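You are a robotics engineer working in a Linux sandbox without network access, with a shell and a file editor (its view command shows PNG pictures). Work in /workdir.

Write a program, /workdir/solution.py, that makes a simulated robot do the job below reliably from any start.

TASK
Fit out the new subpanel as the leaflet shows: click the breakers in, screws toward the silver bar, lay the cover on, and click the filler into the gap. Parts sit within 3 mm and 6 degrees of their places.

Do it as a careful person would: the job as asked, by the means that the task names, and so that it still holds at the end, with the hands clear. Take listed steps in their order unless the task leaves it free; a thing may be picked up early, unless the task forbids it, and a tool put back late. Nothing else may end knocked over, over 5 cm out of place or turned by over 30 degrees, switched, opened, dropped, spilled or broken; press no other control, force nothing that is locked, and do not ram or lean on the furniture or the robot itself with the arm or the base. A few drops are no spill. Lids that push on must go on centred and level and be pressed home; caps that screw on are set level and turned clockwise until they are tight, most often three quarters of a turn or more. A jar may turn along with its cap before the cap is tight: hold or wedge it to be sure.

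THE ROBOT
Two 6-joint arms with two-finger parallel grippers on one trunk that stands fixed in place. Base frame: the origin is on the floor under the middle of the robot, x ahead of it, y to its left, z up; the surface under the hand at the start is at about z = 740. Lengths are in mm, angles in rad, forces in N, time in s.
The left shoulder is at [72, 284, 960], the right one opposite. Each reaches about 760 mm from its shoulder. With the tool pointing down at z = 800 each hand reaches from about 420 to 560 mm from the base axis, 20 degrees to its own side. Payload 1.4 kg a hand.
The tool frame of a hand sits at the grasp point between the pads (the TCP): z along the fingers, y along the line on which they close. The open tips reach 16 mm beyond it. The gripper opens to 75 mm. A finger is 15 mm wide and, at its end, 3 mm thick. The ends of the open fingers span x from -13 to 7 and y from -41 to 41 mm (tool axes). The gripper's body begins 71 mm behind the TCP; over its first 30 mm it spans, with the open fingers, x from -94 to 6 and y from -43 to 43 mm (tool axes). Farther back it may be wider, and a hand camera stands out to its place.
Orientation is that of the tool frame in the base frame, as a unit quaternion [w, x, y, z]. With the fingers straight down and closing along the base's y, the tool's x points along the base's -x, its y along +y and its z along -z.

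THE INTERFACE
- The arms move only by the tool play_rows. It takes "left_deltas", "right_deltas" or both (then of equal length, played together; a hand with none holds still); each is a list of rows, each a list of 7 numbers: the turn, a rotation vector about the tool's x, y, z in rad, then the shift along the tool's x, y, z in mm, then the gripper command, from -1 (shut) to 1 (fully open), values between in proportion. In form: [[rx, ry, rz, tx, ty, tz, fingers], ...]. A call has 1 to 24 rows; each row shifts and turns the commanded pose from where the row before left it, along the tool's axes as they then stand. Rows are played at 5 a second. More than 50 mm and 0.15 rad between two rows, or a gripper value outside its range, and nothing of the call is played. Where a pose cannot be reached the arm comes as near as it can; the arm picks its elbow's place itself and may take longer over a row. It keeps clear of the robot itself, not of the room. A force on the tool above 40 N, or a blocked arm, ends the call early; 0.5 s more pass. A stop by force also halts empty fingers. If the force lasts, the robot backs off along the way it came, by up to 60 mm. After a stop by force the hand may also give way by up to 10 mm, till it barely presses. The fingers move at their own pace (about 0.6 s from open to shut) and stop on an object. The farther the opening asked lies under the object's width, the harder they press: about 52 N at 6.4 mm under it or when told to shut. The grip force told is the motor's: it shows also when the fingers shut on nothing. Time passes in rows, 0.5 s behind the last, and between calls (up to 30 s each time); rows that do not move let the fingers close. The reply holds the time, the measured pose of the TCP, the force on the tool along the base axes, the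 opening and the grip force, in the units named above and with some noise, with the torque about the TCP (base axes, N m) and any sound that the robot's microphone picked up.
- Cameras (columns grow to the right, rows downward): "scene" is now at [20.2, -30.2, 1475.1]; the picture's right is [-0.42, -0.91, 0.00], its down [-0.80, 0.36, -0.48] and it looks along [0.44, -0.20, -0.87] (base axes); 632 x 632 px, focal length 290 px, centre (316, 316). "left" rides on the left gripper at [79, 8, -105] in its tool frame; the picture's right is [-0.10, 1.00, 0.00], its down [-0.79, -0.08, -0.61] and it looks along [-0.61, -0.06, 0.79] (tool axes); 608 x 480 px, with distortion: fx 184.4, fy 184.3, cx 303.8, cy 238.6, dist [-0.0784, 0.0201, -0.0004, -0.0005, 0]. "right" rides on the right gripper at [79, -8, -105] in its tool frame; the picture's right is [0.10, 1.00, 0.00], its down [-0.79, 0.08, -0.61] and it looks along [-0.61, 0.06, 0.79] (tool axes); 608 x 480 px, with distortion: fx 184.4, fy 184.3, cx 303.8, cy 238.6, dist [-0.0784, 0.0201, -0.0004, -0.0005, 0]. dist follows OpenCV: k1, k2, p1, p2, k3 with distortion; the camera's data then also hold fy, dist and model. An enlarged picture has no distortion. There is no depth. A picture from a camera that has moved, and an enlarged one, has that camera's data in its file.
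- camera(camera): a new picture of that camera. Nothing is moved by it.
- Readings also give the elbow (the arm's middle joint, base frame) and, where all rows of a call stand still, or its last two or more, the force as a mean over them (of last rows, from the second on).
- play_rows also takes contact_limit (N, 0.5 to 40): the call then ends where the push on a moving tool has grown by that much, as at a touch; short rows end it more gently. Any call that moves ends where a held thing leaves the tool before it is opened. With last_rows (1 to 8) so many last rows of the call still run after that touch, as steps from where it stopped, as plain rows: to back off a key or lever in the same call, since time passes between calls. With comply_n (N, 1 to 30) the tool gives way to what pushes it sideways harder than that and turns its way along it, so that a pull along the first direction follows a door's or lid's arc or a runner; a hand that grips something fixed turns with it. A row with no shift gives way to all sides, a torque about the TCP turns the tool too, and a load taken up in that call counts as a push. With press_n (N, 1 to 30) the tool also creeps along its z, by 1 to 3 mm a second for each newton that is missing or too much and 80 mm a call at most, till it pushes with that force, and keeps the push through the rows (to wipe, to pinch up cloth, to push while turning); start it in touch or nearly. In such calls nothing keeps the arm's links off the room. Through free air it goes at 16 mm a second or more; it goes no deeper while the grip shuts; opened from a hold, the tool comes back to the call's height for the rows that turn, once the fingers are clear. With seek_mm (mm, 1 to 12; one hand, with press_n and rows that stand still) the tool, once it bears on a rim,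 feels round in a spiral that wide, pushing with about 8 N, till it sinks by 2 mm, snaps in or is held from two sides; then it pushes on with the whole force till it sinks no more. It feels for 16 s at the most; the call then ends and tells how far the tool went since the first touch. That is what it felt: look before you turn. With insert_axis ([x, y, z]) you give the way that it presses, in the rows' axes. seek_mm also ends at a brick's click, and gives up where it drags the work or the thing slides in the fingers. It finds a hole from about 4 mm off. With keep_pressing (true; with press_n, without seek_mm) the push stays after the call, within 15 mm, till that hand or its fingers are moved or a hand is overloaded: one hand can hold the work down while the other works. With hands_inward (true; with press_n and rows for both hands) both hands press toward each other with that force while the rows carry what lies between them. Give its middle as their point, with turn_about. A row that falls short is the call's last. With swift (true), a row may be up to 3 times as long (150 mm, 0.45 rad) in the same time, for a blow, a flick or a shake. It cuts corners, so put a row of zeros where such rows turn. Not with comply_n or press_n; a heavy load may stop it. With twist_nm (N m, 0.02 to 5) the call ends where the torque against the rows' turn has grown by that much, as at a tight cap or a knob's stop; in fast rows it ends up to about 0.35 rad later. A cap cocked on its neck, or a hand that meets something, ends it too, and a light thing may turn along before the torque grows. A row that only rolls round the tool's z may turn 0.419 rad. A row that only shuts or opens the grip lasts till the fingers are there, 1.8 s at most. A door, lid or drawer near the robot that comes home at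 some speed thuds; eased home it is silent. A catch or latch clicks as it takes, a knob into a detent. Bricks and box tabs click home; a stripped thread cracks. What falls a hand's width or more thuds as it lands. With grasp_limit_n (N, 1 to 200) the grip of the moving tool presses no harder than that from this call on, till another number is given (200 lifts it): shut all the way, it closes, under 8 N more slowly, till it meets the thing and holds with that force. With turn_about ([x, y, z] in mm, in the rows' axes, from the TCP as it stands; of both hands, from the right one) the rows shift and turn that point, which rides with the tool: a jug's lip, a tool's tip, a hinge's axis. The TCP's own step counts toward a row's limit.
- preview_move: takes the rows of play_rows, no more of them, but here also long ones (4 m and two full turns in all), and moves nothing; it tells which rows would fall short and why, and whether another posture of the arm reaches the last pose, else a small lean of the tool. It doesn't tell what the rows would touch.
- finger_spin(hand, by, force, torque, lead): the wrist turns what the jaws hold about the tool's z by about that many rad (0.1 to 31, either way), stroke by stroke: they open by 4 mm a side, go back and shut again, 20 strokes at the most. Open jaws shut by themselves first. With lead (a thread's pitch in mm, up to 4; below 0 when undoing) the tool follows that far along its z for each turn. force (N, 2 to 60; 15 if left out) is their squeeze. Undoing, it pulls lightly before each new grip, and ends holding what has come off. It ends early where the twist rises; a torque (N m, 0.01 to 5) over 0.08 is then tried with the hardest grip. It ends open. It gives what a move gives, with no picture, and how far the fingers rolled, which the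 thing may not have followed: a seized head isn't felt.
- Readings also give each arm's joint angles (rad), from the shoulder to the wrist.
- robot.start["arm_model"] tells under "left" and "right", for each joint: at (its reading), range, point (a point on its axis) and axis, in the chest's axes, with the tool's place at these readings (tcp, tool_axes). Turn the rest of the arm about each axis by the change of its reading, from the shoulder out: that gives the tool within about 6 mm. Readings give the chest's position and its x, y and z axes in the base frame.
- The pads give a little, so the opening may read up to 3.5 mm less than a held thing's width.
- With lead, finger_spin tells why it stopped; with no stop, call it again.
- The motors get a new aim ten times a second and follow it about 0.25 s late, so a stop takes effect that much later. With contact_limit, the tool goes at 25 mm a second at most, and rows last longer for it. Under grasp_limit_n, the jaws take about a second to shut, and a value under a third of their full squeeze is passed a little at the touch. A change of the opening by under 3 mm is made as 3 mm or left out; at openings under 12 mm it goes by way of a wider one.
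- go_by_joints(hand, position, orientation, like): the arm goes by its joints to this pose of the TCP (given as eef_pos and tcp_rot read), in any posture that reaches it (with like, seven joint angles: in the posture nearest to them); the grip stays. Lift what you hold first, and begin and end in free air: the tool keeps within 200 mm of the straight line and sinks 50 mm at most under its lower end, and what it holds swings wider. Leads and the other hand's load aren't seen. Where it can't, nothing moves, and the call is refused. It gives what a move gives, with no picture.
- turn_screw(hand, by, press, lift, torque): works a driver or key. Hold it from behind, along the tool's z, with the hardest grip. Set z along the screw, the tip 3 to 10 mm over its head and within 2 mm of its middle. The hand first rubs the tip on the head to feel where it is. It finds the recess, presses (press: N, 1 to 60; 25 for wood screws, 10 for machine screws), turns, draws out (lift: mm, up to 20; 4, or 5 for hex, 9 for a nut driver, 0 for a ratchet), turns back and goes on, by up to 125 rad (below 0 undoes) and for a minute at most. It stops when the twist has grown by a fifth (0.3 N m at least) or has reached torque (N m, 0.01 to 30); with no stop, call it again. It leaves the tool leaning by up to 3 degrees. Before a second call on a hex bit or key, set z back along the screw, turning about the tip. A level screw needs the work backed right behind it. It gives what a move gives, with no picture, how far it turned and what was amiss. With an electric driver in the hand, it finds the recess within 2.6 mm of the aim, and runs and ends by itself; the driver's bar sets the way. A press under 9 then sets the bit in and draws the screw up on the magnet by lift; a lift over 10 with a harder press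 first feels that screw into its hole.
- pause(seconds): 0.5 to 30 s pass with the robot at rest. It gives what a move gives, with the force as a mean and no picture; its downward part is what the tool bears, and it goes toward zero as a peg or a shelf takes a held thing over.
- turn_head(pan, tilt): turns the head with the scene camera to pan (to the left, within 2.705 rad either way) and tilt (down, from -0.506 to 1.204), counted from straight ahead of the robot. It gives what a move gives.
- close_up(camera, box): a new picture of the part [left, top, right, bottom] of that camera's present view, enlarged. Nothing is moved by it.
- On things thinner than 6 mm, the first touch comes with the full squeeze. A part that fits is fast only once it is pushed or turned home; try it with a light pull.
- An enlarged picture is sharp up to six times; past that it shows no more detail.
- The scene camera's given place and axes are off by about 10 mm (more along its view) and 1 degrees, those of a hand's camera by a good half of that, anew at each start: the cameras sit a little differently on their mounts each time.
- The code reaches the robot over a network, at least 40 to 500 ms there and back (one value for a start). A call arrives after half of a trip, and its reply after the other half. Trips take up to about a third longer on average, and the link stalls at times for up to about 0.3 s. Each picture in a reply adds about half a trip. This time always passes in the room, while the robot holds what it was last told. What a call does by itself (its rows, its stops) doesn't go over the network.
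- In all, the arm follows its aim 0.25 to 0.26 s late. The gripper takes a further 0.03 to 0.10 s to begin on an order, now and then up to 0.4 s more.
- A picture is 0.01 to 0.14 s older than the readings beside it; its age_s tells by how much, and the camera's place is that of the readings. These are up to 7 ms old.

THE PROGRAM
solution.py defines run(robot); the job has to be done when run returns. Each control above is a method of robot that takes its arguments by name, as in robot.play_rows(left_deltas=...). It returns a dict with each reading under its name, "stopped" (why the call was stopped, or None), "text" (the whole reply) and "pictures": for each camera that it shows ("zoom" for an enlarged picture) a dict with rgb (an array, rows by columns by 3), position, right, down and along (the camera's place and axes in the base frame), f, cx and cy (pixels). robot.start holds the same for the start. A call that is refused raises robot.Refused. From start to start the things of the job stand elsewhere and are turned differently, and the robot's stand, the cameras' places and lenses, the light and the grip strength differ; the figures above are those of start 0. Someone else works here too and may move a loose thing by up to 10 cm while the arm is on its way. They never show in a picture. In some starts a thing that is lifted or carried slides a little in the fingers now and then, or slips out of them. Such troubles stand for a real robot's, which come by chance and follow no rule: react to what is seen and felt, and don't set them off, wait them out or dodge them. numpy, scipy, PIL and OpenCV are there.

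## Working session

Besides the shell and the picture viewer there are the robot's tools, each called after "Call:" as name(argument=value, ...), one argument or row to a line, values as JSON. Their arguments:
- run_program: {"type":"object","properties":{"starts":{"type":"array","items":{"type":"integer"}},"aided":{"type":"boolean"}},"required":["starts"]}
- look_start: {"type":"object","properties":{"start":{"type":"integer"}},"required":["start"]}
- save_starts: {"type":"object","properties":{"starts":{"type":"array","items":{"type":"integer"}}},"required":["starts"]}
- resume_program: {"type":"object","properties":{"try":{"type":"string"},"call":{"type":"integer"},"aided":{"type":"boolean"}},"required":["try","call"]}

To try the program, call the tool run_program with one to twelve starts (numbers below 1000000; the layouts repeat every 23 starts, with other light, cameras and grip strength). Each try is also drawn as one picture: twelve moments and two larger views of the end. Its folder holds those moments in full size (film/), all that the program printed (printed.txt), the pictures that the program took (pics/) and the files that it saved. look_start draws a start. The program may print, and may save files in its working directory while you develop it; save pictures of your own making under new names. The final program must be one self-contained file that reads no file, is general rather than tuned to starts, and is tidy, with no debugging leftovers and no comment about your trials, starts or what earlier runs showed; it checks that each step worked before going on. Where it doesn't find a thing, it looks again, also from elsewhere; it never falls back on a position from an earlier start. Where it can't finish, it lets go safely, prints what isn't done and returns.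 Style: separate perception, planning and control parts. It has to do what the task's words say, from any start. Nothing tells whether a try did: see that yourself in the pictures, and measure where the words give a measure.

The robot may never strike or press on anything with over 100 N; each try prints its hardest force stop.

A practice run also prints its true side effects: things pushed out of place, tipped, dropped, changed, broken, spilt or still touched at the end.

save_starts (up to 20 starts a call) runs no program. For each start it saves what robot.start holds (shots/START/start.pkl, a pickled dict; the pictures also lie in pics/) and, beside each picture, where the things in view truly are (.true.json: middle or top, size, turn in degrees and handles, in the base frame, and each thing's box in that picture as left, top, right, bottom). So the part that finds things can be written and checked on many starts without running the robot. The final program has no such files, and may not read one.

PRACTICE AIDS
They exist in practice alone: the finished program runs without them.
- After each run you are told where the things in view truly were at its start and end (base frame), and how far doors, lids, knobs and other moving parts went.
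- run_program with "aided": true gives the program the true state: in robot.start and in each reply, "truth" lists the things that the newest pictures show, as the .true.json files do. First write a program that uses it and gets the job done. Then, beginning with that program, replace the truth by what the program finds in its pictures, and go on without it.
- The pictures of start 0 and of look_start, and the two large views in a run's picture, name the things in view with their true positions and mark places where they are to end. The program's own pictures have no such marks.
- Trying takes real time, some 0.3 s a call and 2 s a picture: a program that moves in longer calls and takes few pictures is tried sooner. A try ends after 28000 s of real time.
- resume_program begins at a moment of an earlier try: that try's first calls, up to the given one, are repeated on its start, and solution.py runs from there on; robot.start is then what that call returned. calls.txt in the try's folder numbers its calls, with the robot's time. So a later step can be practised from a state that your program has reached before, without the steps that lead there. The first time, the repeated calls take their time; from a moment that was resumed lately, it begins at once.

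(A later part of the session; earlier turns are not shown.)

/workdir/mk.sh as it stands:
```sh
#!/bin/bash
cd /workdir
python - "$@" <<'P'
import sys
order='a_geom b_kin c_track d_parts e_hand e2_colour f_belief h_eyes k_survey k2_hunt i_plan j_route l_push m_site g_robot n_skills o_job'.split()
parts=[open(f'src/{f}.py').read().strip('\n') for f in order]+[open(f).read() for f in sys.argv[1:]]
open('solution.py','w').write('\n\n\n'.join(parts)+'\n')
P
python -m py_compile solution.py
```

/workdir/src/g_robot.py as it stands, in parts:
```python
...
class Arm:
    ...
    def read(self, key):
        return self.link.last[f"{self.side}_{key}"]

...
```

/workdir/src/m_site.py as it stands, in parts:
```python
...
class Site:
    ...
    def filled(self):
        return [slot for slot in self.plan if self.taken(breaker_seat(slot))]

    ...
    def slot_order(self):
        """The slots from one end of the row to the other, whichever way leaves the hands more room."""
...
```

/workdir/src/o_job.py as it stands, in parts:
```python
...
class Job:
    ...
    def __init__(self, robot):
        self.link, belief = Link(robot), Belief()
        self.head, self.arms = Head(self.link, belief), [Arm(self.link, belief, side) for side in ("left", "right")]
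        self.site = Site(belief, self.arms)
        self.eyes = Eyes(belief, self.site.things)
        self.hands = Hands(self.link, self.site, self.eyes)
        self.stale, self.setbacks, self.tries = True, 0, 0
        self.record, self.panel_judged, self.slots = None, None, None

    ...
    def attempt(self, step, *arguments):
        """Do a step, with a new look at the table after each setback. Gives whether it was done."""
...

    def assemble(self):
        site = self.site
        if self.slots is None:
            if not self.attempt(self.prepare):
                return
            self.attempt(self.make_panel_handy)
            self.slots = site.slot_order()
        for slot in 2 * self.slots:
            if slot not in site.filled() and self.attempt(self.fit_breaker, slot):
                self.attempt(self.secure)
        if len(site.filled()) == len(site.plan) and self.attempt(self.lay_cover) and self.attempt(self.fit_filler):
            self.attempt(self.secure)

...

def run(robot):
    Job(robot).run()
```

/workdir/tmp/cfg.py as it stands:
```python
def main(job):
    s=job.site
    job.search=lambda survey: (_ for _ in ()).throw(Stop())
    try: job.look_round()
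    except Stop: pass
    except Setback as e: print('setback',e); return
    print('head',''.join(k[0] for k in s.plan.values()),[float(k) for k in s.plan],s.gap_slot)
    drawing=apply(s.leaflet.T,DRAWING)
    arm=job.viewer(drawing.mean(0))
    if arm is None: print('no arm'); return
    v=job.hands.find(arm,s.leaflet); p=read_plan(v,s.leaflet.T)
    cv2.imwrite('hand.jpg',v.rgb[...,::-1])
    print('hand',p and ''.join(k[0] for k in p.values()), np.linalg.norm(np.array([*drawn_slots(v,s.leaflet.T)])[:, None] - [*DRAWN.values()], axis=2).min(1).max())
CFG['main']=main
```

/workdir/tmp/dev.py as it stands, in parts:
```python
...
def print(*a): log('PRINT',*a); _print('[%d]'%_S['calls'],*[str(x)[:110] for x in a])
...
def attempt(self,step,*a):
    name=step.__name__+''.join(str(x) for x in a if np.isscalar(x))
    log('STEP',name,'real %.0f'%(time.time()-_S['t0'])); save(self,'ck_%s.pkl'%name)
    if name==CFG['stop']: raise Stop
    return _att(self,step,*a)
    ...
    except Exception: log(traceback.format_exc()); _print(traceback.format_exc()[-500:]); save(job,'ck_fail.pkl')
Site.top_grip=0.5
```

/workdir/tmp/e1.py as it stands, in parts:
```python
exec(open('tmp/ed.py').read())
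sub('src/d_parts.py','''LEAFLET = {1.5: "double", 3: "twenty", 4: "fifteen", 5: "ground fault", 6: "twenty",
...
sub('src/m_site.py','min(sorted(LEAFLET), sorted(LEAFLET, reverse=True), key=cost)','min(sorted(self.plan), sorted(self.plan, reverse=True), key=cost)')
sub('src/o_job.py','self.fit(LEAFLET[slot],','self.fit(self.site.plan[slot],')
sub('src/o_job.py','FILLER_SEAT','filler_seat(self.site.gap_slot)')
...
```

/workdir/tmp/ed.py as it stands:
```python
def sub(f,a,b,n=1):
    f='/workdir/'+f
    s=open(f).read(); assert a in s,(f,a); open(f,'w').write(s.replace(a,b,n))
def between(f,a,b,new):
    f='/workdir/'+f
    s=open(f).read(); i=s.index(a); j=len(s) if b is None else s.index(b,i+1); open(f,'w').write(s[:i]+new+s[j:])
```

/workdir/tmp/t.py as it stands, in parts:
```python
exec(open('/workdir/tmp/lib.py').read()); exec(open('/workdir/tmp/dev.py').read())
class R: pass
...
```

```bash
cd /workdir && sed -n '1,/^class Head/p' src/g_robot.py; sed -n '/^class Arm/,$p' src/g_robot.py; sed -n '110,$p' src/n_skills.py
```

```text
# ======================================================================================
# Control: the link to the robot and its arms
# ======================================================================================

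class Setback(Exception):
    """A step went otherwise than planned, so the table has to be looked over again."""


class Link:
    """Makes the calls, keeps the newest readings and counts the catches heard to take and to let go."""

    def __init__(self, robot):
        self.robot, self.last, self.clicks = robot, dict(robot.start), 0

    def call(self, name, **arguments):
        try:
            reply = getattr(self.robot, name)(**arguments)
        except self.robot.Refused as refusal:
            raise Setback(f"{name} was refused: {refusal}") from None
        self.last.update(reply)
        heard = " ".join(line for line in reply["text"].splitlines() if line.startswith("heard"))
        self.clicks += heard.count("snap") - heard.count("pop")
        return reply

    def picture(self, camera, box=None):
        if box is None:
            return View(self.call("camera", camera=camera)["pictures"][camera])
        return View(self.call("close_up", camera=camera, box=[float(b) for b in box])["pictures"]["zoom"])


class Head:
class Arm:
    """One arm. Poses are true ones; the errors of its readings are learnt from its camera."""

    OFFSETS = np.radians([0.5, 0.5, 0.8, 2.2, 2.0, 2.0])
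    SAG = np.radians([0, 0.5, 1.0, 4.0, 4.0, 0]) / 1000
    BASE = np.array([10.0, 8.0, 4.0])
    LOCAL = np.r_[2.5, 2.5, 2.5, np.radians([0.7, 0.7, 0.7])]
    SOFTNESS = np.array([3.5, 3.3, 2.2, 30, 28, 80]) * 1e-6

    def __init__(self, link, belief, side):
        self.link, self.belief, self.side = link, belief, side
        self.kin = Kinematics(link.last["arm_model"][side], np.array(link.last["chest position"]))
        self.lens = View(link.last["pictures"][side])
        self.mount_told = self.mount = inv(self.reading()) @ self.lens.told
        self.part = belief.add(np.r_[self.OFFSETS, self.SAG, self.BASE, self.LOCAL],
                               np.r_[np.zeros(6), self.SAG, np.zeros(9)])
        self.last_seen = self.joints()
        self.opening, self.load, self.grasp, self.hold = OPEN, None, None, None

    def read(self, key):
        return self.link.last[f"{self.side}_{key}"]

    def reading(self):
        w, x, y, z = self.read("tcp_rot")
        return pose(Rotation.from_quat([x, y, z, w]).as_matrix(), self.read("eef_pos"))

    def joints(self):
        return np.array(self.read("joint angles"))[Kinematics.JOINTS]

    def error_matrix(self, q, T):
        """The tool's twist for each unknown: joint offsets, sag, the arm's place and a local rest."""
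        J = self.kin.jacobian(q)
        lever = -(transport(T[:3, :3] @ [-38, 0, -120]) @ J)[2]
        return np.hstack([J, J * lever, np.eye(6, 3), np.eye(6) * self.memory(q)])

    def memory(self, q):
        return np.exp(-np.linalg.norm(q - self.last_seen))

    def errors(self, pivot):
        T = self.reading()
        return transport(pivot - T[:3, 3]) @ self.error_matrix(self.joints(), T)

    def corrected(self, T, q):
        return nudged(T, self.error_matrix(q, T) @ self.belief.mean[self.part], T[:3, 3])

    def pose(self):
        return self.corrected(self.reading(), self.joints())

    def order_for(self, T):
        """The reading at which the tool is truly at T."""
        order = T
        for _ in range(3):
            order = T @ inv(self.corrected(order, self.kin.inverse(order[None])[0][0])) @ order
        return order

    def base_shift(self):
        return self.belief.mean[self.part[12:15]]

    def solve(self, poses):
        """True joint angles, spare reach, spare turn and skeleton for a stack of poses."""
        q, reach, skeleton = self.kin.inverse(shifted(poses, -self.base_shift()))
        turn = np.minimum(self.kin.spare_turn(q), self.kin.spare_turn(q - self.belief.mean[self.part[:6]]))
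        return q, reach, turn, skeleton + self.base_shift()

    def place(self, q):
        return shifted(self.kin.forward(q), self.base_shift())

    def snapshot(self, box=None):
        view = self.link.picture(self.side, box)
        q = self.joints()
        self.belief.fade(self.part[15:], self.memory(q), self.LOCAL)
        self.last_seen = q
        view.tool_told = view.told @ inv(self.mount_told)
        self.aim(view)
        return view

    def aim(self, view):
        """Put the newest picture's camera where it is now believed to be."""
        view.tool = self.corrected(view.tool_told, self.last_seen)
        view.T = view.tool @ self.mount

    def screens(self, view, but):
        """The solids of the hand and its load."""
        solids = moved_solids(hand_solids(self.read("finger_gap")), view.tool)
        if self.load is None or self.load is but:
            return solids
        return np.concatenate([solids, moved_solids(self.load.shape.solids, view.tool @ self.hold, 1.0)])

    def grip_value(self):
        return float(np.clip(2 * self.opening / OPEN - 1, -1, 1))

    def rows(self, poses, step=40.0, turn=7.0):
        rows, A = [], self.reading()
        for T in poses:
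            start, goal = A, self.order_for(T)
            distance, angle = gap(start, goal)
            count = max(1, int(np.ceil(max(distance / step, angle / turn))))
            for k in range(count):
                B = blend(start, goal, (k + 1) / count)
                move, A = inv(A) @ B, B
                rows.append([*rotvec(move[:3, :3]).tolist(), *move[:3, 3].tolist(), self.grip_value()])
        return rows

    def play(self, rows, **options):
        """Play rows. Gives whether they ended early at a touch."""
        while rows:
            stopped = self.link.call("play_rows", **{f"{self.side}_deltas": rows[:24]}, **options)["stopped"] or ""
            rows = rows[24:]
            if self.load is not None and ("left the tool" in stopped or self.read("finger_gap") < self.grasp.narrowest - 0.5):
                lost, self.load, self.opening = self.load, None, self.grasp.opening
                lost.lose(self.pose()[:3, 3])
                for _ in range(2):
                    self.link.call("play_rows", **{f"{self.side}_deltas": [[0.0] * 6 + [self.grip_value()]] * 3})
                raise Setback(f"the {lost.kind} slipped out of the fingers")
            if "as much as was asked" in stopped:
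                return True
            if stopped:
                raise Setback(f"the {self.side} arm was held up")
        return False

    def still(self, count):
        self.play([[0.0] * 6 + [self.grip_value()]] * count)

    def follow(self, poses, step=40.0, turn=7.0, **options):
        return self.play(self.rows(poses, step, turn), **options)

    def shift(self, vector, step=12.0):
        self.follow([shifted(self.pose(), vector)], step)

    def settle(self, T, shift=0.6, turn=0.5, tries=3):
        for _ in range(tries):
            distance, angle = gap(self.pose(), T)
            if distance < shift and angle < turn:
                break
            self.follow([T], 12)

    def feel_down(self, T, near=6.0, beyond=0.0):
        """Go down to a pose, the last part in short steps, till the tool is held up. Gives the height left."""
        height = lambda: self.pose()[2, 3] - T[2, 3]
        free = np.clip(self.read("force")[2], -2, 1)
        if height() > near + 4:
            self.follow([raised(T, near)], 5, contact_limit=22)
        for _ in range(30):
            if self.read("force")[2] > free + 7.5 or height() < 1 - beyond:
                break
            self.follow([raised(T, max(height() - 3.5, -beyond))])
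        return height()

    def bear(self, force):
        """Change the command toward a push straight down through the load, and no other force or torque."""
        T, J = self.pose(), self.kin.jacobian(self.joints())
        lever = np.zeros(3) if self.load is None else T[:3, :3] @ apply(self.hold, self.load.shape.middle)
        wanted = force * np.r_[EZ, np.cross(lever, EZ)]
        felt = np.r_[self.read("force"), 1000 * np.array(self.read("wrist_torque"))]
        self.follow([nudged(T, 0.8 * J @ (self.SOFTNESS * (J.T @ (felt - wanted))), T[:3, 3])], 15, 3)

    def relax(self):
        """Take all push away, so that the tool does not spring when it lets go."""
        self.bear(0)
        for _ in range(4):
            self.bear(-1)
            if abs(self.read("force")[2] + 1) < 2:
                break

    def set_opening(self, opening):
        self.opening = opening
        self.still(3)
        self.travel(arm, tool(BACK_OFF), [tool(16)])
        try:
            self.find(arm, part)
            if not suits():
                return arm.follow([backed(arm.pose(), BACK_OFF)], 12)
            self.close_in(arm, tool, grasp)
        except Setback:
            grasp.penalty += 0.3
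            self.let_go(arm, grasp)
            raise
        arm.load, arm.grasp, arm.hold, part.anchor = part, grasp, inv(grasp.T), None
        arm.shift(25 * EZ, 8)
        self.find_load(arm)
        if part.astray:
            arm.follow([self.highest(arm, arm.pose(), 70)], 8)

    def let_go(self, arm, grasp):
        arm.load = None
        arm.set_opening(grasp.opening)
        clear = raised(arm.pose(), 7)
        arm.follow([clear, backed(clear, BACK_OFF - 5)], 7)

    def let_down(self, arm, place):
        """Lower the load till it touches the table, and let go of it. Gives the pose that it had then."""
        tool = lambda: place @ inv(arm.hold)
        self.hover(arm, raised(tool(), 25), 0)
        self.find_load(arm)
        arm.follow([raised(tool(), 10)], 8)
        arm.settle(raised(tool(), 10), 1.5, 1.0)
        if arm.feel_down(tool(), 4, 12) > 9:
            arm.shift(30 * EZ)
            raise Setback(f"something is under the {arm.load.kind}")
        arm.bear(1.5)
        reached = arm.pose() @ arm.hold
        arm.load.lose(apply(reached, arm.load.shape.middle))
        self.let_go(arm, arm.grasp)
        return reached

    def set_down(self, arm, place):
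        part, reached = arm.load, self.let_down(arm, place)
        part.put(shifted(place, (reached - place)[:3, 3] * [1, 1, 0]), 5, 4)
        self.find(arm, part)

    def shove_along(self, arm, start, way):
        if arm.feel_down(start, 10) > 4:
            raise Setback("the fingers do not get down beside what they are to push")
        for part in np.array_split(way, -(-len(way) // 3)):
            arm.follow(part, 8)
        arm.settle(way[-1], 2.0, 2.0)
        arm.bear(0)
        arm.bear(0)
        arm.shift(5 * unit((start - way[-1])[:3, 3]))

    def drag_along(self, arm, start, way, press=7.0):
        if not -15 < arm.feel_down(start, 0, 16) < 2:
            raise Setback("the fingers do not come down on what they are to drag")
        height = arm.pose()[2, 3]
        for T in [arm.pose()] * 3 + way + way[-1:]:
            here = arm.pose()[2, 3]
            if here < height - 8:
                break
            arm.follow([raised(T, here - T[2, 3] - 0.55 * (press - arm.read("force")[2]))], 8)
        arm.relax()

    def push(self, thing, arm, drags, tools, expected):
        """Slide a thing with the shut fingers along some tool poses, if it lies as they were planned for. Gives whether."""
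        planned = thing.T
        arm.opening = 0.0
        as_planned = lambda: np.all(np.less(gap(planned, thing.T), 20))
        self.hover(arm, tools[0], 30)
        thing.loosen(4, 3)
        self.find(arm, thing)
        if as_planned():
            self.travel(arm, thing.T @ inv(planned) @ tools[0])
            self.find(arm, thing)
        if not as_planned():
            return False
        above, start, *way = thing.T @ inv(planned) @ np.array(tools)
        expected = thing.T @ inv(planned) @ expected
        arm.follow([raised(start, 22)], 8)
        arm.settle(raised(start, 22), 1.0, 1.0)
        try:
            if drags:
                self.drag_along(arm, start, way)
            else:
                self.shove_along(arm, start, way)
        finally:
            arm.shift(45 * EZ)
        thing.put(blend(thing.T, expected, 0.8), 6 + 0.25 * gap(thing.T, expected)[0], 10)
        self.view(arm, thing.middle)
        self.find(arm, thing)
        return True

    def sight(self, arm, seat):
        """Find the panel round a seat, and the load, in one picture."""
        corners = arm.load.shape.corners
        points = np.concatenate([apply(self.site.panel.T @ seat, corners), apply(arm.pose() @ arm.hold, corners)])
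        self.find_load(arm, self.find(arm, self.site.panel, self.eyes.shoot(arm, points, 40)))

    def lower_into(self, arm, seat, stages, beyond=0.0):
        """Bring the load down by stages of (offset along the row, height), with a look at each. Gives the height left."""
        panel = self.site.panel
        tool = lambda aside, height: panel.T @ shifted(seat, [aside, 0, height]) @ inv(arm.hold)
        self.hover(arm, tool(*stages[0]), 0)
        panel.loosen(3, 2)
        self.find(arm, panel)
        self.find_load(arm)
        for (_, height), (aside, lower) in zip(stages, stages[1:]):
            arm.settle(tool(aside, height), 0.5, 0.3)
            left = arm.feel_down(tool(aside, lower), *((0, 0) if lower else (height, beyond)))
            if left > 3.5 or not lower:
                return left + lower
            arm.settle(tool(aside, lower), 1.0, 0.5, 1)
            self.sight(arm, seat)

    def press_home(self, arm, clicks, most=36.0):
        """Push down till more clicks than some count have been heard, then take the push away."""
        for force in [*np.arange(6, most, 2.5), most, most]:
            if self.link.clicks > clicks:
                break
            arm.bear(force)
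        arm.relax()

    def resists_pull(self, arm):
        height = arm.pose()[2, 3]
        for _ in range(4):
            arm.bear(-7)
            if arm.pose()[2, 3] > height + 4:
                return False
        arm.relax()
        return True

    def install(self, arm, seat, stages, clicks):
        """Put the load in its seat and let go of it there. Retries aim off along the line of sight, which is seen worst."""
        part, panel = arm.load, self.site.panel
        height = lambda: (inv(panel.T @ seat) @ arm.pose() @ arm.hold)[2, 3]
        nearer = unit((seat @ inv(arm.hold) @ arm.mount)[:3, 2] * [-1, -1, 0]) * [1.2, 2.5, 0]
        for aim in (0, 1, -1, 0, 1.8):
            before = self.link.clicks
            try:
                left = self.lower_into(arm, shifted(seat, aim * nearer), stages, 0 if clicks else 6)
                if clicks and left < 8:
                    self.press_home(arm, before)
                    home = self.link.clicks > before or self.resists_pull(arm)
                else:
                    arm.bear(1.5)
                    home = not clicks and left < 3
                if home:
                    self.site.attach(part, seat)
                    return self.let_go(arm, arm.grasp)
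            finally:
                if arm.load is not None and height() < stages[0][1] - 5:
                    arm.shift((stages[0][1] - height()) * EZ, 8)
        arm.grasp.penalty += 1.0
        raise Setback(f"the {part.kind} does not go into its seat")

    def press_again(self, arm, grasp, seat):
        """Take hold of a part in its seat and push it home once more."""
        panel = self.site.panel
        tool = lambda back=0.0: backed(panel.T @ seat @ grasp.T, back)
        arm.opening = grasp.opening
        self.hover(arm, tool(BACK_OFF), 30)
        panel.loosen(3, 2)
        self.find(arm, panel)
        self.travel(arm, tool(BACK_OFF), [tool(16)])
        try:
            self.find(arm, panel)
            self.close_in(arm, tool, grasp)
            self.press_home(arm, self.link.clicks, 28)
        finally:
            self.let_go(arm, grasp)
```

```bash
cd /workdir && cat > tmp/e2.py <<'E'
exec(open('tmp/ed.py').read())
sub('src/o_job.py','self.record, self.panel_judged, self.slots = None, None, None','self.record, self.panel_judged, self.slots = None, None, []')
between('src/o_job.py','    def assemble(self):','def run(robot):','''    def choose_order(self):
        self.slots = self.site.slot_order()

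    def assemble(self):
        site = self.site
        if not all(self.attempt(step) for step in (self.prepare, self.make_panel_handy, self.choose_order)):
            return
        for slot in 2 * self.slots:
            if slot not in site.filled() and self.attempt(self.fit_breaker, slot):
                self.attempt(self.secure)
        if len(site.filled()) == len(site.plan) and self.attempt(self.lay_cover) and self.attempt(self.fit_filler):
            self.attempt(self.secure)

    def undone(self):
        site = self.site
        breakers = [f"the {kind} breaker in slot {int(slot)}" for slot, kind in site.plan.items() if slot not in site.filled()]
        others = [f"the {part.kind}" for part in (site.cover, site.filler) if part in site.things]
        return (breakers if site.plan else ["all breakers"]) + others

    def run(self):
        self.assemble()
        self.stale, self.setbacks = False, 0
        self.attempt(self.clear_hands)
        print("Not done, still to go in: " + ", ".join(self.undone()) if self.undone() else "The subpanel is fitted out.")


''')
s=open('tmp/dev.py').read()
s=s.replace("    name=step.__name__+''.join(str(x) for x in a if np.isscalar(x))\n","    name=step.__name__+''.join('%g'%x for x in a if np.isscalar(x))\n    if self.slots and name in ('prepare','make_panel_handy','choose_order'): return True\n")
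s=s.replace("Site.top_grip=0.5\n","")
open('tmp/dev.py','w').write(s)
E
python tmp/e2.py; : > tmp/cfg.py; ./mk.sh tmp/dev.py tmp/cfg.py; rm -f runs/0[0-4]*/ck_*.pkl; df -h . | tail -1
```

```text
/dev/vda        252G  7.2G   75G   9% /
```

```bash
cd /workdir && cat > tmp/e3.py <<'E'
exec(open('tmp/ed.py').read())
sub('src/o_job.py','''        if not all(self.attempt(step) for step in (self.prepare, self.make_panel_handy, self.choose_order)):
            return
''','''        if not self.attempt(self.prepare):
            return
        self.attempt(self.make_panel_handy)
        self.attempt(self.choose_order)
''')
E
python tmp/e3.py; ./mk.sh tmp/dev.py tmp/cfg.py && echo ok
```

```text
ok
```

Call:
run_program(
  starts=[23,28,27,29,30,33,34,49],
  aided=false,
)

```text
start 23: the program ran to its end; ended at 1649 s after 1117 calls; force stops 0; side effects: none; picture: runs/054_start23/film.png
truly, at the start (base frame, mm): new subpanel middle [429.0, -278.0, 774.0], turned -6.0 degrees; subpanel cover middle [726.0, 78.0, 750.0], turned -5.0 degrees; double breaker middle [486.0, 134.0, 765.0], turned -97.0 degrees; twenty amp breaker middle [328.0, 104.0, 752.0], turned -103.0 degrees; fifteen amp breaker middle [582.0, -536.0, 752.0], turned 64.0 degrees; ground fault breaker middle [473.0, -8.0, 752.0], turned -87.0 degrees; twenty amp breaker middle [332.0, -65.0, 752.0], turned -158.0 degrees; fifteen amp breaker middle [617.0, -704.0, 752.0], turned -145.0 degrees; fifteen amp breaker middle [427.0, -566.0, 752.0], turned 78.0 degrees; twenty amp breaker middle [281.0, -635.0, 752.0], turned -108.0 degrees; filler plate middle [483.0, -796.0, 750.0], turned -177.0 degrees
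truly, at the end (base frame, mm): new subpanel middle [429.0, -278.0, 774.0], turned -6.0 degrees; subpanel cover middle [429.0, -278.0, 810.0], turned -6.0 degrees; double breaker middle [329.0, -251.0, 794.0], turned -7.0 degrees; twenty amp breaker middle [544.0, -275.0, 794.0], turned -6.0 degrees; fifteen amp breaker middle [493.0, -270.0, 794.0], turned -6.0 degrees; ground fault breaker middle [418.0, -261.0, 794.0], turned -7.0 degrees; twenty amp breaker middle [443.0, -264.0, 794.0], turned -6.0 degrees; fifteen amp breaker middle [392.0, -258.0, 794.0], turned -7.0 degrees; fifteen amp breaker middle [519.0, -272.0, 794.0], turned -6.0 degrees; twenty amp breaker middle [367.0, -256.0, 794.0], turned -6.0 degrees; filler plate middle [469.0, -267.0, 821.0], turned -6.0 degrees
[336] Setback: the twenty is not where it was
[1117] The subpanel is fitted out.
[1117] FINISHED real 1357

start 28: the program ran to its end; ended at 1970 s after 1489 calls; force stops 0; side effects: none; picture: runs/054_start28/film.png
truly, at the start (base frame, mm): new subpanel middle [455.0, -227.0, 774.0], turned -10.0 degrees; subpanel cover middle [776.0, 146.0, 750.0], turned -95.0 degrees; double breaker middle [496.0, 255.0, 765.0], turned 34.0 degrees; twenty amp breaker middle [514.0, -3.0, 752.0], turned -106.0 degrees; fifteen amp breaker middle [540.0, -665.0, 752.0], turned -44.0 degrees; ground fault breaker middle [521.0, 178.0, 752.0], turned -147.0 degrees; twenty amp breaker middle [379.0, 60.0, 752.0], turned 11.0 degrees; fifteen amp breaker middle [493.0, -554.0, 752.0], turned 151.0 degrees; fifteen amp breaker middle [394.0, -695.0, 752.0], turned -113.0 degrees; twenty amp breaker middle [488.0, -446.0, 752.0], turned 110.0 degrees; filler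 plate middle [723.0, -606.0, 750.0], turned -125.0 degrees
truly, at the end (base frame, mm): new subpanel middle [455.0, -227.0, 774.0], turned -10.0 degrees; subpanel cover middle [455.0, -228.0, 810.0], turned -10.0 degrees; double breaker middle [358.0, -195.0, 794.0], turned -10.0 degrees; twenty amp breaker middle [395.0, -202.0, 794.0], turned -10.0 degrees; fifteen amp breaker middle [420.0, -206.0, 794.0], turned -10.0 degrees; ground fault breaker middle [445.0, -210.0, 794.0], turned -10.0 degrees; twenty amp breaker middle [570.0, -232.0, 794.0], turned -10.0 degrees; fifteen amp breaker middle [545.0, -228.0, 794.0], turned -10.0 degrees; fifteen amp breaker middle [520.0, -224.0, 794.0], turned -10.0 degrees; twenty amp breaker middle [470.0, -215.0, 794.0], turned -10.0 degrees; filler plate middle [495.0, -219.0, 821.0], turned 170.0 degrees
[84] Setback: the twenty slipped out of the fingers
[598] Setback: the fifteen is not where it was
[625] Setback: the fifteen slipped out of the fingers
[907] Setback: the double slipped out of the fingers
[960] Setback: the double slipped out of the fingers
[1277] Setback: the cover slipped out of the fingers
[1489] The subpanel is fitted out.
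[1489] FINISHED real 1596

start 27: the program ran to its end; ended at 1380 s after 1120 calls; force stops 0; side effects: none; picture: runs/054_start27/film.png
truly, at the start (base frame, mm): new subpanel middle [553.0, -74.0, 774.0], turned -93.0 degrees; subpanel cover middle [735.0, 283.0, 750.0], turned -174.0 degrees; double breaker middle [397.0, 377.0, 765.0], turned -70.0 degrees; twenty amp breaker middle [334.0, 98.0, 752.0], turned 165.0 degrees; fifteen amp breaker middle [342.0, -543.0, 752.0], turned -13.0 degrees; ground fault breaker middle [426.0, 248.0, 778.0], turned -103.0 degrees; twenty amp breaker middle [348.0, -6.0, 752.0], turned 159.0 degrees; fifteen amp breaker middle [587.0, -591.0, 752.0], turned -82.0 degrees; fifteen amp breaker middle [382.0, -368.0, 752.0], turned 34.0 degrees; twenty amp breaker middle [292.0, -137.0, 752.0], turned -115.0 degrees; filler plate middle [626.0, -475.0, 750.0], turned 73.0 degrees
truly, at the end (base frame, mm): new subpanel middle [421.0, -112.0, 774.0], turned -94.0 degrees; subpanel cover middle [422.0, -112.0, 810.0], turned -94.0 degrees; double breaker middle [443.0, -11.0, 794.0], turned -94.0 degrees; twenty amp breaker middle [435.0, -125.0, 794.0], turned -95.0 degrees; fifteen amp breaker middle [432.0, -176.0, 794.0], turned -95.0 degrees; ground fault breaker middle [437.0, -100.0, 794.0], turned -95.0 degrees; twenty amp breaker middle [440.0, -50.0, 794.0], turned -94.0 degrees; fifteen amp breaker middle [430.0, -202.0, 794.0], turned -94.0 degrees; fifteen amp breaker middle [438.0, -75.0, 794.0], turned -94.0 degrees; twenty amp breaker middle [428.0, -227.0, 794.0], turned -94.0 degrees; filler plate middle [434.0, -151.0, 821.0], turned -93.0 degrees
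[1120] The subpanel is fitted out.
[1120] FINISHED real 1217

start 29: the program ran to its end; ended at 2232 s after 1285 calls; force stops 0; side effects: none; picture: runs/054_start29/film.png
truly, at the start (base frame, mm): new subpanel middle [578.0, -34.0, 774.0], turned -88.0 degrees; subpanel cover middle [782.0, 345.0, 750.0], turned 74.0 degrees; double breaker middle [423.0, 402.0, 765.0], turned -14.0 degrees; twenty amp breaker middle [354.0, 190.0, 752.0], turned 37.0 degrees; fifteen amp breaker middle [331.0, -514.0, 752.0], turned 53.0 degrees; ground fault breaker middle [386.0, 9.0, 752.0], turned -140.0 degrees; twenty amp breaker middle [551.0, 308.0, 752.0], turned 69.0 degrees; fifteen amp breaker middle [640.0, -264.0, 752.0], turned -76.0 degrees; fifteen amp breaker middle [353.0, -98.0, 752.0], turned 36.0 degrees; twenty amp breaker middle [501.0, -249.0, 752.0], turned -74.0 degrees; filler plate middle [629.0, -439.0, 750.0], turned -76.0 degrees
truly, at the end (base frame, mm): new subpanel middle [404.0, -36.0, 774.0], turned -89.0 degrees; subpanel cover middle [539.0, 39.0, 801.0], turned -59.0 degrees; double breaker middle [417.0, 66.0, 794.0], turned -89.0 degrees; twenty amp breaker middle [422.0, -149.0, 794.0], turned -89.0 degrees; fifteen amp breaker middle [421.0, -99.0, 794.0], turned -89.0 degrees; ground fault breaker middle [419.0, -22.0, 794.0], turned -88.0 degrees; twenty amp breaker middle [420.0, -48.0, 794.0], turned -88.0 degrees; fifteen amp breaker middle [419.0, 3.0, 794.0], turned -88.0 degrees; fifteen amp breaker middle [421.0, -124.0, 794.0], turned -89.0 degrees; twenty amp breaker middle [418.0, 28.0, 794.0], turned -89.0 degrees; filler plate middle [629.0, -439.0, 750.0], turned -76.0 degrees
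[264] Setback: the fifteen slipped out of the fingers
[1153] Setback: the cover slipped out of the fingers
[1181] Setback: the cover slipped out of the fingers
[1203] Setback: cannot get a good hold of the cover
[1224] Setback: cannot get a good hold of the cover
[1243] Setback: cannot get a good hold of the cover
[1265] Setback: cannot get a good hold of the cover
[1283] Setback: cannot get a good hold of the cover
[1285] Not done, still to go in: the cover, the filler
[1285] FINISHED real 1915

start 30: the program ran to its end; ended at 1585 s after 1279 calls; force stops 0; side effects: none; picture: runs/054_start30/film.png
truly, at the start (base frame, mm): new subpanel middle [543.0, -116.0, 774.0], turned 86.0 degrees; subpanel cover middle [681.0, 338.0, 750.0], turned 84.0 degrees; double breaker middle [466.0, 394.0, 765.0], turned -154.0 degrees; twenty amp breaker middle [341.0, 253.0, 752.0], turned 168.0 degrees; fifteen amp breaker middle [681.0, -438.0, 752.0], turned 18.0 degrees; ground fault breaker middle [471.0, 147.0, 752.0], turned 8.0 degrees; twenty amp breaker middle [341.0, -12.0, 752.0], turned 64.0 degrees; fifteen amp breaker middle [373.0, -556.0, 752.0], turned 24.0 degrees; fifteen amp breaker middle [439.0, -421.0, 752.0], turned 29.0 degrees; twenty amp breaker middle [303.0, -316.0, 752.0], turned 93.0 degrees; filler plate middle [543.0, -316.0, 750.0], turned 89.0 degrees
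truly, at the end (base frame, mm): new subpanel middle [543.0, -117.0, 774.0], turned 86.0 degrees; subpanel cover middle [543.0, -118.0, 810.0], turned 86.0 degrees; double breaker middle [521.0, -218.0, 794.0], turned 85.0 degrees; twenty amp breaker middle [536.0, -2.0, 794.0], turned 86.0 degrees; fifteen amp breaker middle [526.0, -155.0, 794.0], turned 85.0 degrees; ground fault breaker middle [527.0, -129.0, 794.0], turned 85.0 degrees; twenty amp breaker middle [524.0, -180.0, 794.0], turned 85.0 degrees; fifteen amp breaker middle [533.0, -53.0, 794.0], turned 86.0 degrees; fifteen amp breaker middle [535.0, -28.0, 794.0], turned 86.0 degrees; twenty amp breaker middle [529.0, -104.0, 794.0], turned 85.0 degrees; filler plate middle [531.0, -79.0, 821.0], turned -94.0 degrees
[84] Setback: the twenty slipped out of the fingers
[689] Setback: the fifteen is not where it was
[1279] The subpanel is fitted out.
[1279] FINISHED real 1394

start 33: the program ran to its end; ended at 1291 s after 1053 calls; force stops 0; side effects: none; picture: runs/054_start33/film.png
truly, at the start (base frame, mm): new subpanel middle [422.0, -249.0, 774.0], turned -7.0 degrees; subpanel cover middle [725.0, 192.0, 750.0], turned 83.0 degrees; double breaker middle [463.0, 292.0, 765.0], turned -141.0 degrees; twenty amp breaker middle [287.0, 135.0, 752.0], turned 68.0 degrees; fifteen amp breaker middle [566.0, -585.0, 752.0], turned 175.0 degrees; ground fault breaker middle [507.0, 29.0, 752.0], turned 157.0 degrees; twenty amp breaker middle [289.0, -64.0, 752.0], turned -92.0 degrees; fifteen amp breaker middle [319.0, -440.0, 752.0], turned 132.0 degrees; fifteen amp breaker middle [427.0, -651.0, 752.0], turned -33.0 degrees; twenty amp breaker middle [456.0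, -462.0, 752.0], turned -132.0 degrees; filler plate middle [562.0, -414.0, 750.0], turned 39.0 degrees
truly, at the end (base frame, mm): new subpanel middle [422.0, -249.0, 774.0], turned -7.0 degrees; subpanel cover middle [422.0, -248.0, 810.0], turned -7.0 degrees; double breaker middle [323.0, -222.0, 794.0], turned -7.0 degrees; twenty amp breaker middle [537.0, -248.0, 794.0], turned -7.0 degrees; fifteen amp breaker middle [512.0, -245.0, 794.0], turned -7.0 degrees; ground fault breaker middle [411.0, -233.0, 794.0], turned -7.0 degrees; twenty amp breaker middle [361.0, -227.0, 794.0], turned -7.0 degrees; fifteen amp breaker middle [386.0, -230.0, 794.0], turned -7.0 degrees; fifteen amp breaker middle [487.0, -242.0, 794.0], turned -7.0 degrees; twenty amp breaker middle [437.0, -236.0, 794.0], turned -7.0 degrees; filler plate middle [461.0, -238.0, 821.0], turned -7.0 degrees
[1053] The subpanel is fitted out.
[1053] FINISHED real 1158

start 34: the program ran to its end; ended at 1615 s after 1106 calls; force stops 0; side effects: none; picture: runs/054_start34/film.png
truly, at the start (base frame, mm): new subpanel middle [492.0, -245.0, 774.0], turned 170.0 degrees; subpanel cover middle [743.0, 167.0, 750.0], turned 23.0 degrees; double breaker middle [407.0, 291.0, 765.0], turned 123.0 degrees; twenty amp breaker middle [427.0, -65.0, 752.0], turned -137.0 degrees; fifteen amp breaker middle [668.0, -593.0, 752.0], turned 111.0 degrees; ground fault breaker middle [412.0, 56.0, 752.0], turned -80.0 degrees; twenty amp breaker middle [292.0, 46.0, 752.0], turned -135.0 degrees; fifteen amp breaker middle [348.0, -469.0, 752.0], turned 131.0 degrees; fifteen amp breaker middle [457.0, -522.0, 752.0], turned 111.0 degrees; twenty amp breaker middle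 [581.0, -451.0, 752.0], turned -9.0 degrees; filler plate middle [554.0, -683.0, 750.0], turned -59.0 degrees
truly, at the end (base frame, mm): new subpanel middle [492.0, -245.0, 774.0], turned 170.0 degrees; subpanel cover middle [491.0, -245.0, 810.0], turned 170.0 degrees; double breaker middle [590.0, -277.0, 794.0], turned 170.0 degrees; twenty amp breaker middle [477.0, -258.0, 794.0], turned 170.0 degrees; fifteen amp breaker middle [402.0, -245.0, 794.0], turned 170.0 degrees; ground fault breaker middle [502.0, -262.0, 794.0], turned 170.0 degrees; twenty amp breaker middle [552.0, -271.0, 794.0], turned 170.0 degrees; fifteen amp breaker middle [427.0, -249.0, 794.0], turned 170.0 degrees; fifteen amp breaker middle [527.0, -266.0, 794.0], turned 170.0 degrees; twenty amp breaker middle [377.0, -240.0, 794.0], turned 170.0 degrees; filler plate middle [451.0, -253.0, 821.0], turned -10.0 degrees
[150] Setback: the fingers met something on the way in
[343] Setback: the ground fault is not where it was
[1106] The subpanel is fitted out.
[1106] FINISHED real 1364

start 49: the program ran to its end; ended at 1393 s after 1100 calls; force stops 0; side effects: none; picture: runs/054_start49/film.png
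truly, at the start (base frame, mm): new subpanel middle [591.0, -60.0, 774.0], turned -94.0 degrees; subpanel cover middle [789.0, 340.0, 750.0], turned 135.0 degrees; double breaker middle [403.0, 407.0, 765.0], turned -145.0 degrees; twenty amp breaker middle [534.0, 179.0, 752.0], turned -164.0 degrees; fifteen amp breaker middle [479.0, -284.0, 752.0], turned -146.0 degrees; ground fault breaker middle [316.0, 184.0, 752.0], turned 0.0 degrees; twenty amp breaker middle [470.0, 300.0, 752.0], turned -44.0 degrees; fifteen amp breaker middle [389.0, -416.0, 752.0], turned 133.0 degrees; fifteen amp breaker middle [535.0, -531.0, 752.0], turned 35.0 degrees; twenty amp breaker middle [611.0, -347.0, 752.0], turned 118.0 degrees; filler plate middle [433.0, -569.0, 750.0], turned -52.0 degrees
truly, at the end (base frame, mm): new subpanel middle [473.0, -49.0, 774.0], turned -95.0 degrees; subpanel cover middle [474.0, -48.0, 810.0], turned -94.0 degrees; double breaker middle [496.0, 51.0, 794.0], turned -95.0 degrees; twenty amp breaker middle [487.0, -63.0, 794.0], turned -96.0 degrees; fifteen amp breaker middle [491.0, -12.0, 794.0], turned -95.0 degrees; ground fault breaker middle [489.0, -37.0, 794.0], turned -96.0 degrees; twenty amp breaker middle [479.0, -164.0, 794.0], turned -95.0 degrees; fifteen amp breaker middle [483.0, -114.0, 794.0], turned -95.0 degrees; fifteen amp breaker middle [481.0, -139.0, 794.0], turned -95.0 degrees; twenty amp breaker middle [493.0, 13.0, 794.0], turned -95.0 degrees; filler plate middle [486.0, -87.0, 821.0], turned 85.0 degrees
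[1100] The subpanel is fitted out.
[1100] FINISHED real 1231
```

```bash
cd /workdir && cat lg.sh && ./lg.sh 054_start29 1085 1230 200 | cut -c1-230
```

```text
#!/bin/bash
# lg.sh run from to : log lines between calls
awk -v a=$2 -v b=$3 '{n=substr($1,2)+0; if($1 ~ /^\[/) on=(n>=a&&n<=b); if(on) print}' /workdir/runs/$1/log.txt | sed 's/  */ /g' | cut -c1-${4:-170}
[1087 1736] look head leaflet #169 sc 0.86 least 0.86 merit 0.86 moved [ 0.1 -0. -0.2] 0.1deg 
[1087 1736] look head panel #169 sc 0.73 least 0.73 merit 0.72 moved [-0.4 -0.4 -0.1] 0.5deg 
[1087 1736] look head cover #169 sc 0.69 least 0.69 merit 0.69 moved [ 0. 0. -0.1] 0.3deg 
[1087 1736] look head filler #169 sc 0.82 least 0.82 merit 0.82 moved [ 0. 0. -0.] 0.0deg 
[1087 1736] survey [('lea', [873, -193]), ('pan', [409, -39]), ('cov', [795, 343]), ('fil', [635, -447])]
[1087 1736] push left cover [795. 343. 750.6] -> [717.7 349.6 750.6] at [-86.7 18.3 13.3]
[1090 1751] look left cover #170 sc 0.69 least 0.69 merit 0.67 moved [-6.1 -0.9 -2.1] 0.8deg 
[1092 1754] look left cover #171 sc 0.49 least 0.43 merit 0.47 moved [ 1.5 -2.1 0.5] 0.9deg 
[1101 1766] feel left -1.4 [-10.6, 1.2, 2.9]
[1108 1777] bear 0.0 [-0.5, 0.4, 2.7] [0.04, -0.1, -0.03] 
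[1109 1778] bear 0.0 [-1.3, 0.0, 1.3] [0.04, -0.1, -0.03] 
[1114 1786] look left cover #172 sc 0.62 least 0.62 merit 0.62 moved [ 3.6 5.7 -2.3] 3.0deg 
[1114 1786] pushed to [733.1 351. 750.6] 64
[1114 1786] push left cover [733.1 351. 750.6] -> [645.3 369.8 750.7] at [-12.6 22.9 13.3]
[1116 1791] look left cover #173 sc 0.62 least 0.62 merit 0.61 moved [-1.6 -1. -1.3] 0.5deg 
[1118 1793] look left cover #174 sc 0.62 least 0.62 merit 0.62 moved [-0. -0.8 0.4] 0.1deg 
[1124 1801] feel left 1.0 [0.2, 0.2, 1.6]
[1131 1812] bear 0.0 [2.2, -2.4, 1.8] [0.06, -0.03, 0.01] 
[1132 1813] bear 0.0 [7.2, 0.1, -1.0] [0.05, 0.01, 0.05] 
[1136 1819] look left cover #175 sc 0.70 least 0.70 merit 0.70 moved [-9.6 7.4 -2.2] 1.0deg 
[1136 1819] pushed to [652.6 370.4 750.7] 61
[1136 1819] pick left cover N-33/108 [652.6 370.4 750.7]
[1138 1824] look left cover #176 sc 0.72 least 0.72 merit 0.72 moved [ 0.6 -2.6 -1.6] 0.5deg 
[1142 1828] look left cover #177 sc 0.59 least 0.59 merit 0.58 moved [-0.9 2.4 0.1] 0.4deg 
[1148 1837] opening 0 -> 47.9 [-7.7, -0.2, 1.3]
[1150 1839] inhand #178 sc 0.53 least 0.53 merit 0.53 moved [-0.2 0.2 -0.8] 0.5deg off nominal [-0.5 -0.3 -0.7] [-0.2 0.4 0.2] 
[1150 1839] install left cover N-33/108
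[1151 1842] ! left stopped in row 3 (left hand): the held thing left the tool; the commanded pose is now the measured one [] [0.6, 0.7, 0.0] 0.0
[1153 1846] PRINT Setback: the cover slipped out of the fingers
[1164 1854] look head leaflet #178 sc 0.86 least 0.86 merit 0.86 moved [ 0. -0. -0.2] 0.1deg 
[1164 1854] look head panel #178 sc 0.74 least 0.74 merit 0.73 moved [-0. 0. -0.1] 0.5deg 
[1164 1854] look head filler #178 sc 0.82 least 0.82 merit 0.82 moved [ 0. -0. -0.] 0.0deg 
[1164 1854] look head cover #178 sc 0.70 least 0.70 merit 0.69 moved [-1.4 -0.8 -0.6] 0.3deg 
[1164 1854] survey [('lea', [873, -193]), ('pan', [409, -39]), ('cov', [647, 368]), ('fil', [635, -447])]
[1164 1854] pick left cover N-33/108 [646.7 368.5 750.6]
[1169 1872] look left cover #179 sc 0.73 least 0.73 merit 0.72 moved [-3. -4.4 -0.4] 0.2deg 
[1172 1876] look left cover #180 sc 0.59 least 0.59 merit 0.59 moved [-1.2 1.5 -0.2] 0.4deg 
[1175 1881] opening 0 -> 47.9 [-6.4, -0.8, 1.2]
[1177 1883] inhand #181 sc 0.55 least 0.55 merit 0.54 moved [-0.6 -0.6 -0.8] 0.8deg off nominal [-1.2 -0.3 -0.3] [-0.4 0.6 0.3] 
[1177 1883] install left cover N-33/108
[1179 1893] ! left stopped in row 13 (left hand): the held thing left the tool; the commanded pose is now the measured one [] [0.4, -0.2, -1.3] 0.0
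[1181 1897] PRINT Setback: the cover slipped out of the fingers
[1195 1911] look head leaflet #181 sc 0.86 least 0.86 merit 0.86 moved [ 0. -0. -0.2] 0.1deg 
[1195 1911] look head panel #181 sc 0.64 least 0.64 merit 0.63 moved [-0. -0. -0.2] 0.3deg 
[1195 1911] look head filler #181 sc 0.82 least 0.82 merit 0.82 moved [ 0.1 0. -0. ] 0.1deg 
[1195 1911] look head cover #181 sc 0.17 least 0.14 merit 0.16 moved [ 1. 0.7 -0. ] 0.4deg FAILED
[1195 1911] look_for_fallen cover [490.2 28.5 919.6]
[1197 1911] hunt #182 43s [514. 28.] None | 1.87 [549. 35. 797.] t19 | 1.45 [543. 29. 808.] t24 | 1.40 [524. 21. 821.] t27
[1202 1961] look left panel #183 sc 0.76 least 0.76 merit 0.76 moved [0.1 0.3 0.3] 0.4deg 
[1203 1961] choose True [548.7 35.1 797.2] t19 True
[1203 1961] look head cover #190 sc 0.72 least 0.72 merit 0.72 moved [ 0. 0. -0.] 0.0deg 
[1203 1961] look left cover #191 sc 0.71 least 0.71 merit 0.68 moved [-2.6 -1.2 1.4] 0.8deg 
[1203 1961] survey [('lea', [873, -192]), ('pan', [409, -39]), ('cov', [547, 35]), ('fil', [635, -447])]
[1203 1961] PRINT Setback: cannot get a good hold of the cover
[1217 1978] look head leaflet #191 sc 0.86 least 0.86 merit 0.86 moved [ 0. -0. -0.2] 0.1deg 
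[1217 1978] look head panel #191 sc 0.64 least 0.64 merit 0.63 moved [-0.3 -0.2 -0.1] 0.3deg 
[1217 1978] look head filler #191 sc 0.82 least 0.82 merit 0.82 moved [-0.1 -0. -0. ] 0.1deg 
[1217 1978] look head cover #191 sc 0.20 least 0.14 merit 0.20 moved [-0.5 -0.7 -0.3] 0.3deg FAILED
[1217 1978] look_for_fallen cover [546.9 34.6 799.4]
[1219 1978] hunt #192 43s [547. 35.] None | 1.87 [548. 35. 797.] t19 | 1.42 [568. 31. 775.] t16 | 1.40 [525. 21. 820.] t27
[1223 2027] look left panel #193 sc 0.75 least 0.75 merit 0.75 moved [ 0.8 0.1 -0. ] 0.2deg 
[1224 2027] choose True [548.5 35.1 797.5] t19 True
[1224 2027] look head cover #201 sc 0.71 least 0.71 merit 0.71 moved [-0.1 -0. 0.1] 0.0deg 
[1224 2027] look left cover #202 sc 0.72 least 0.72 merit 0.69 moved [-2. -0.9 1.5] 0.6deg 
[1224 2027] survey [('lea', [873, -192]), ('pan', [409, -39]), ('cov', [547, 35]), ('fil', [635, -447])]
[1224 2027] PRINT Setback: cannot get a good hold of the cover
```

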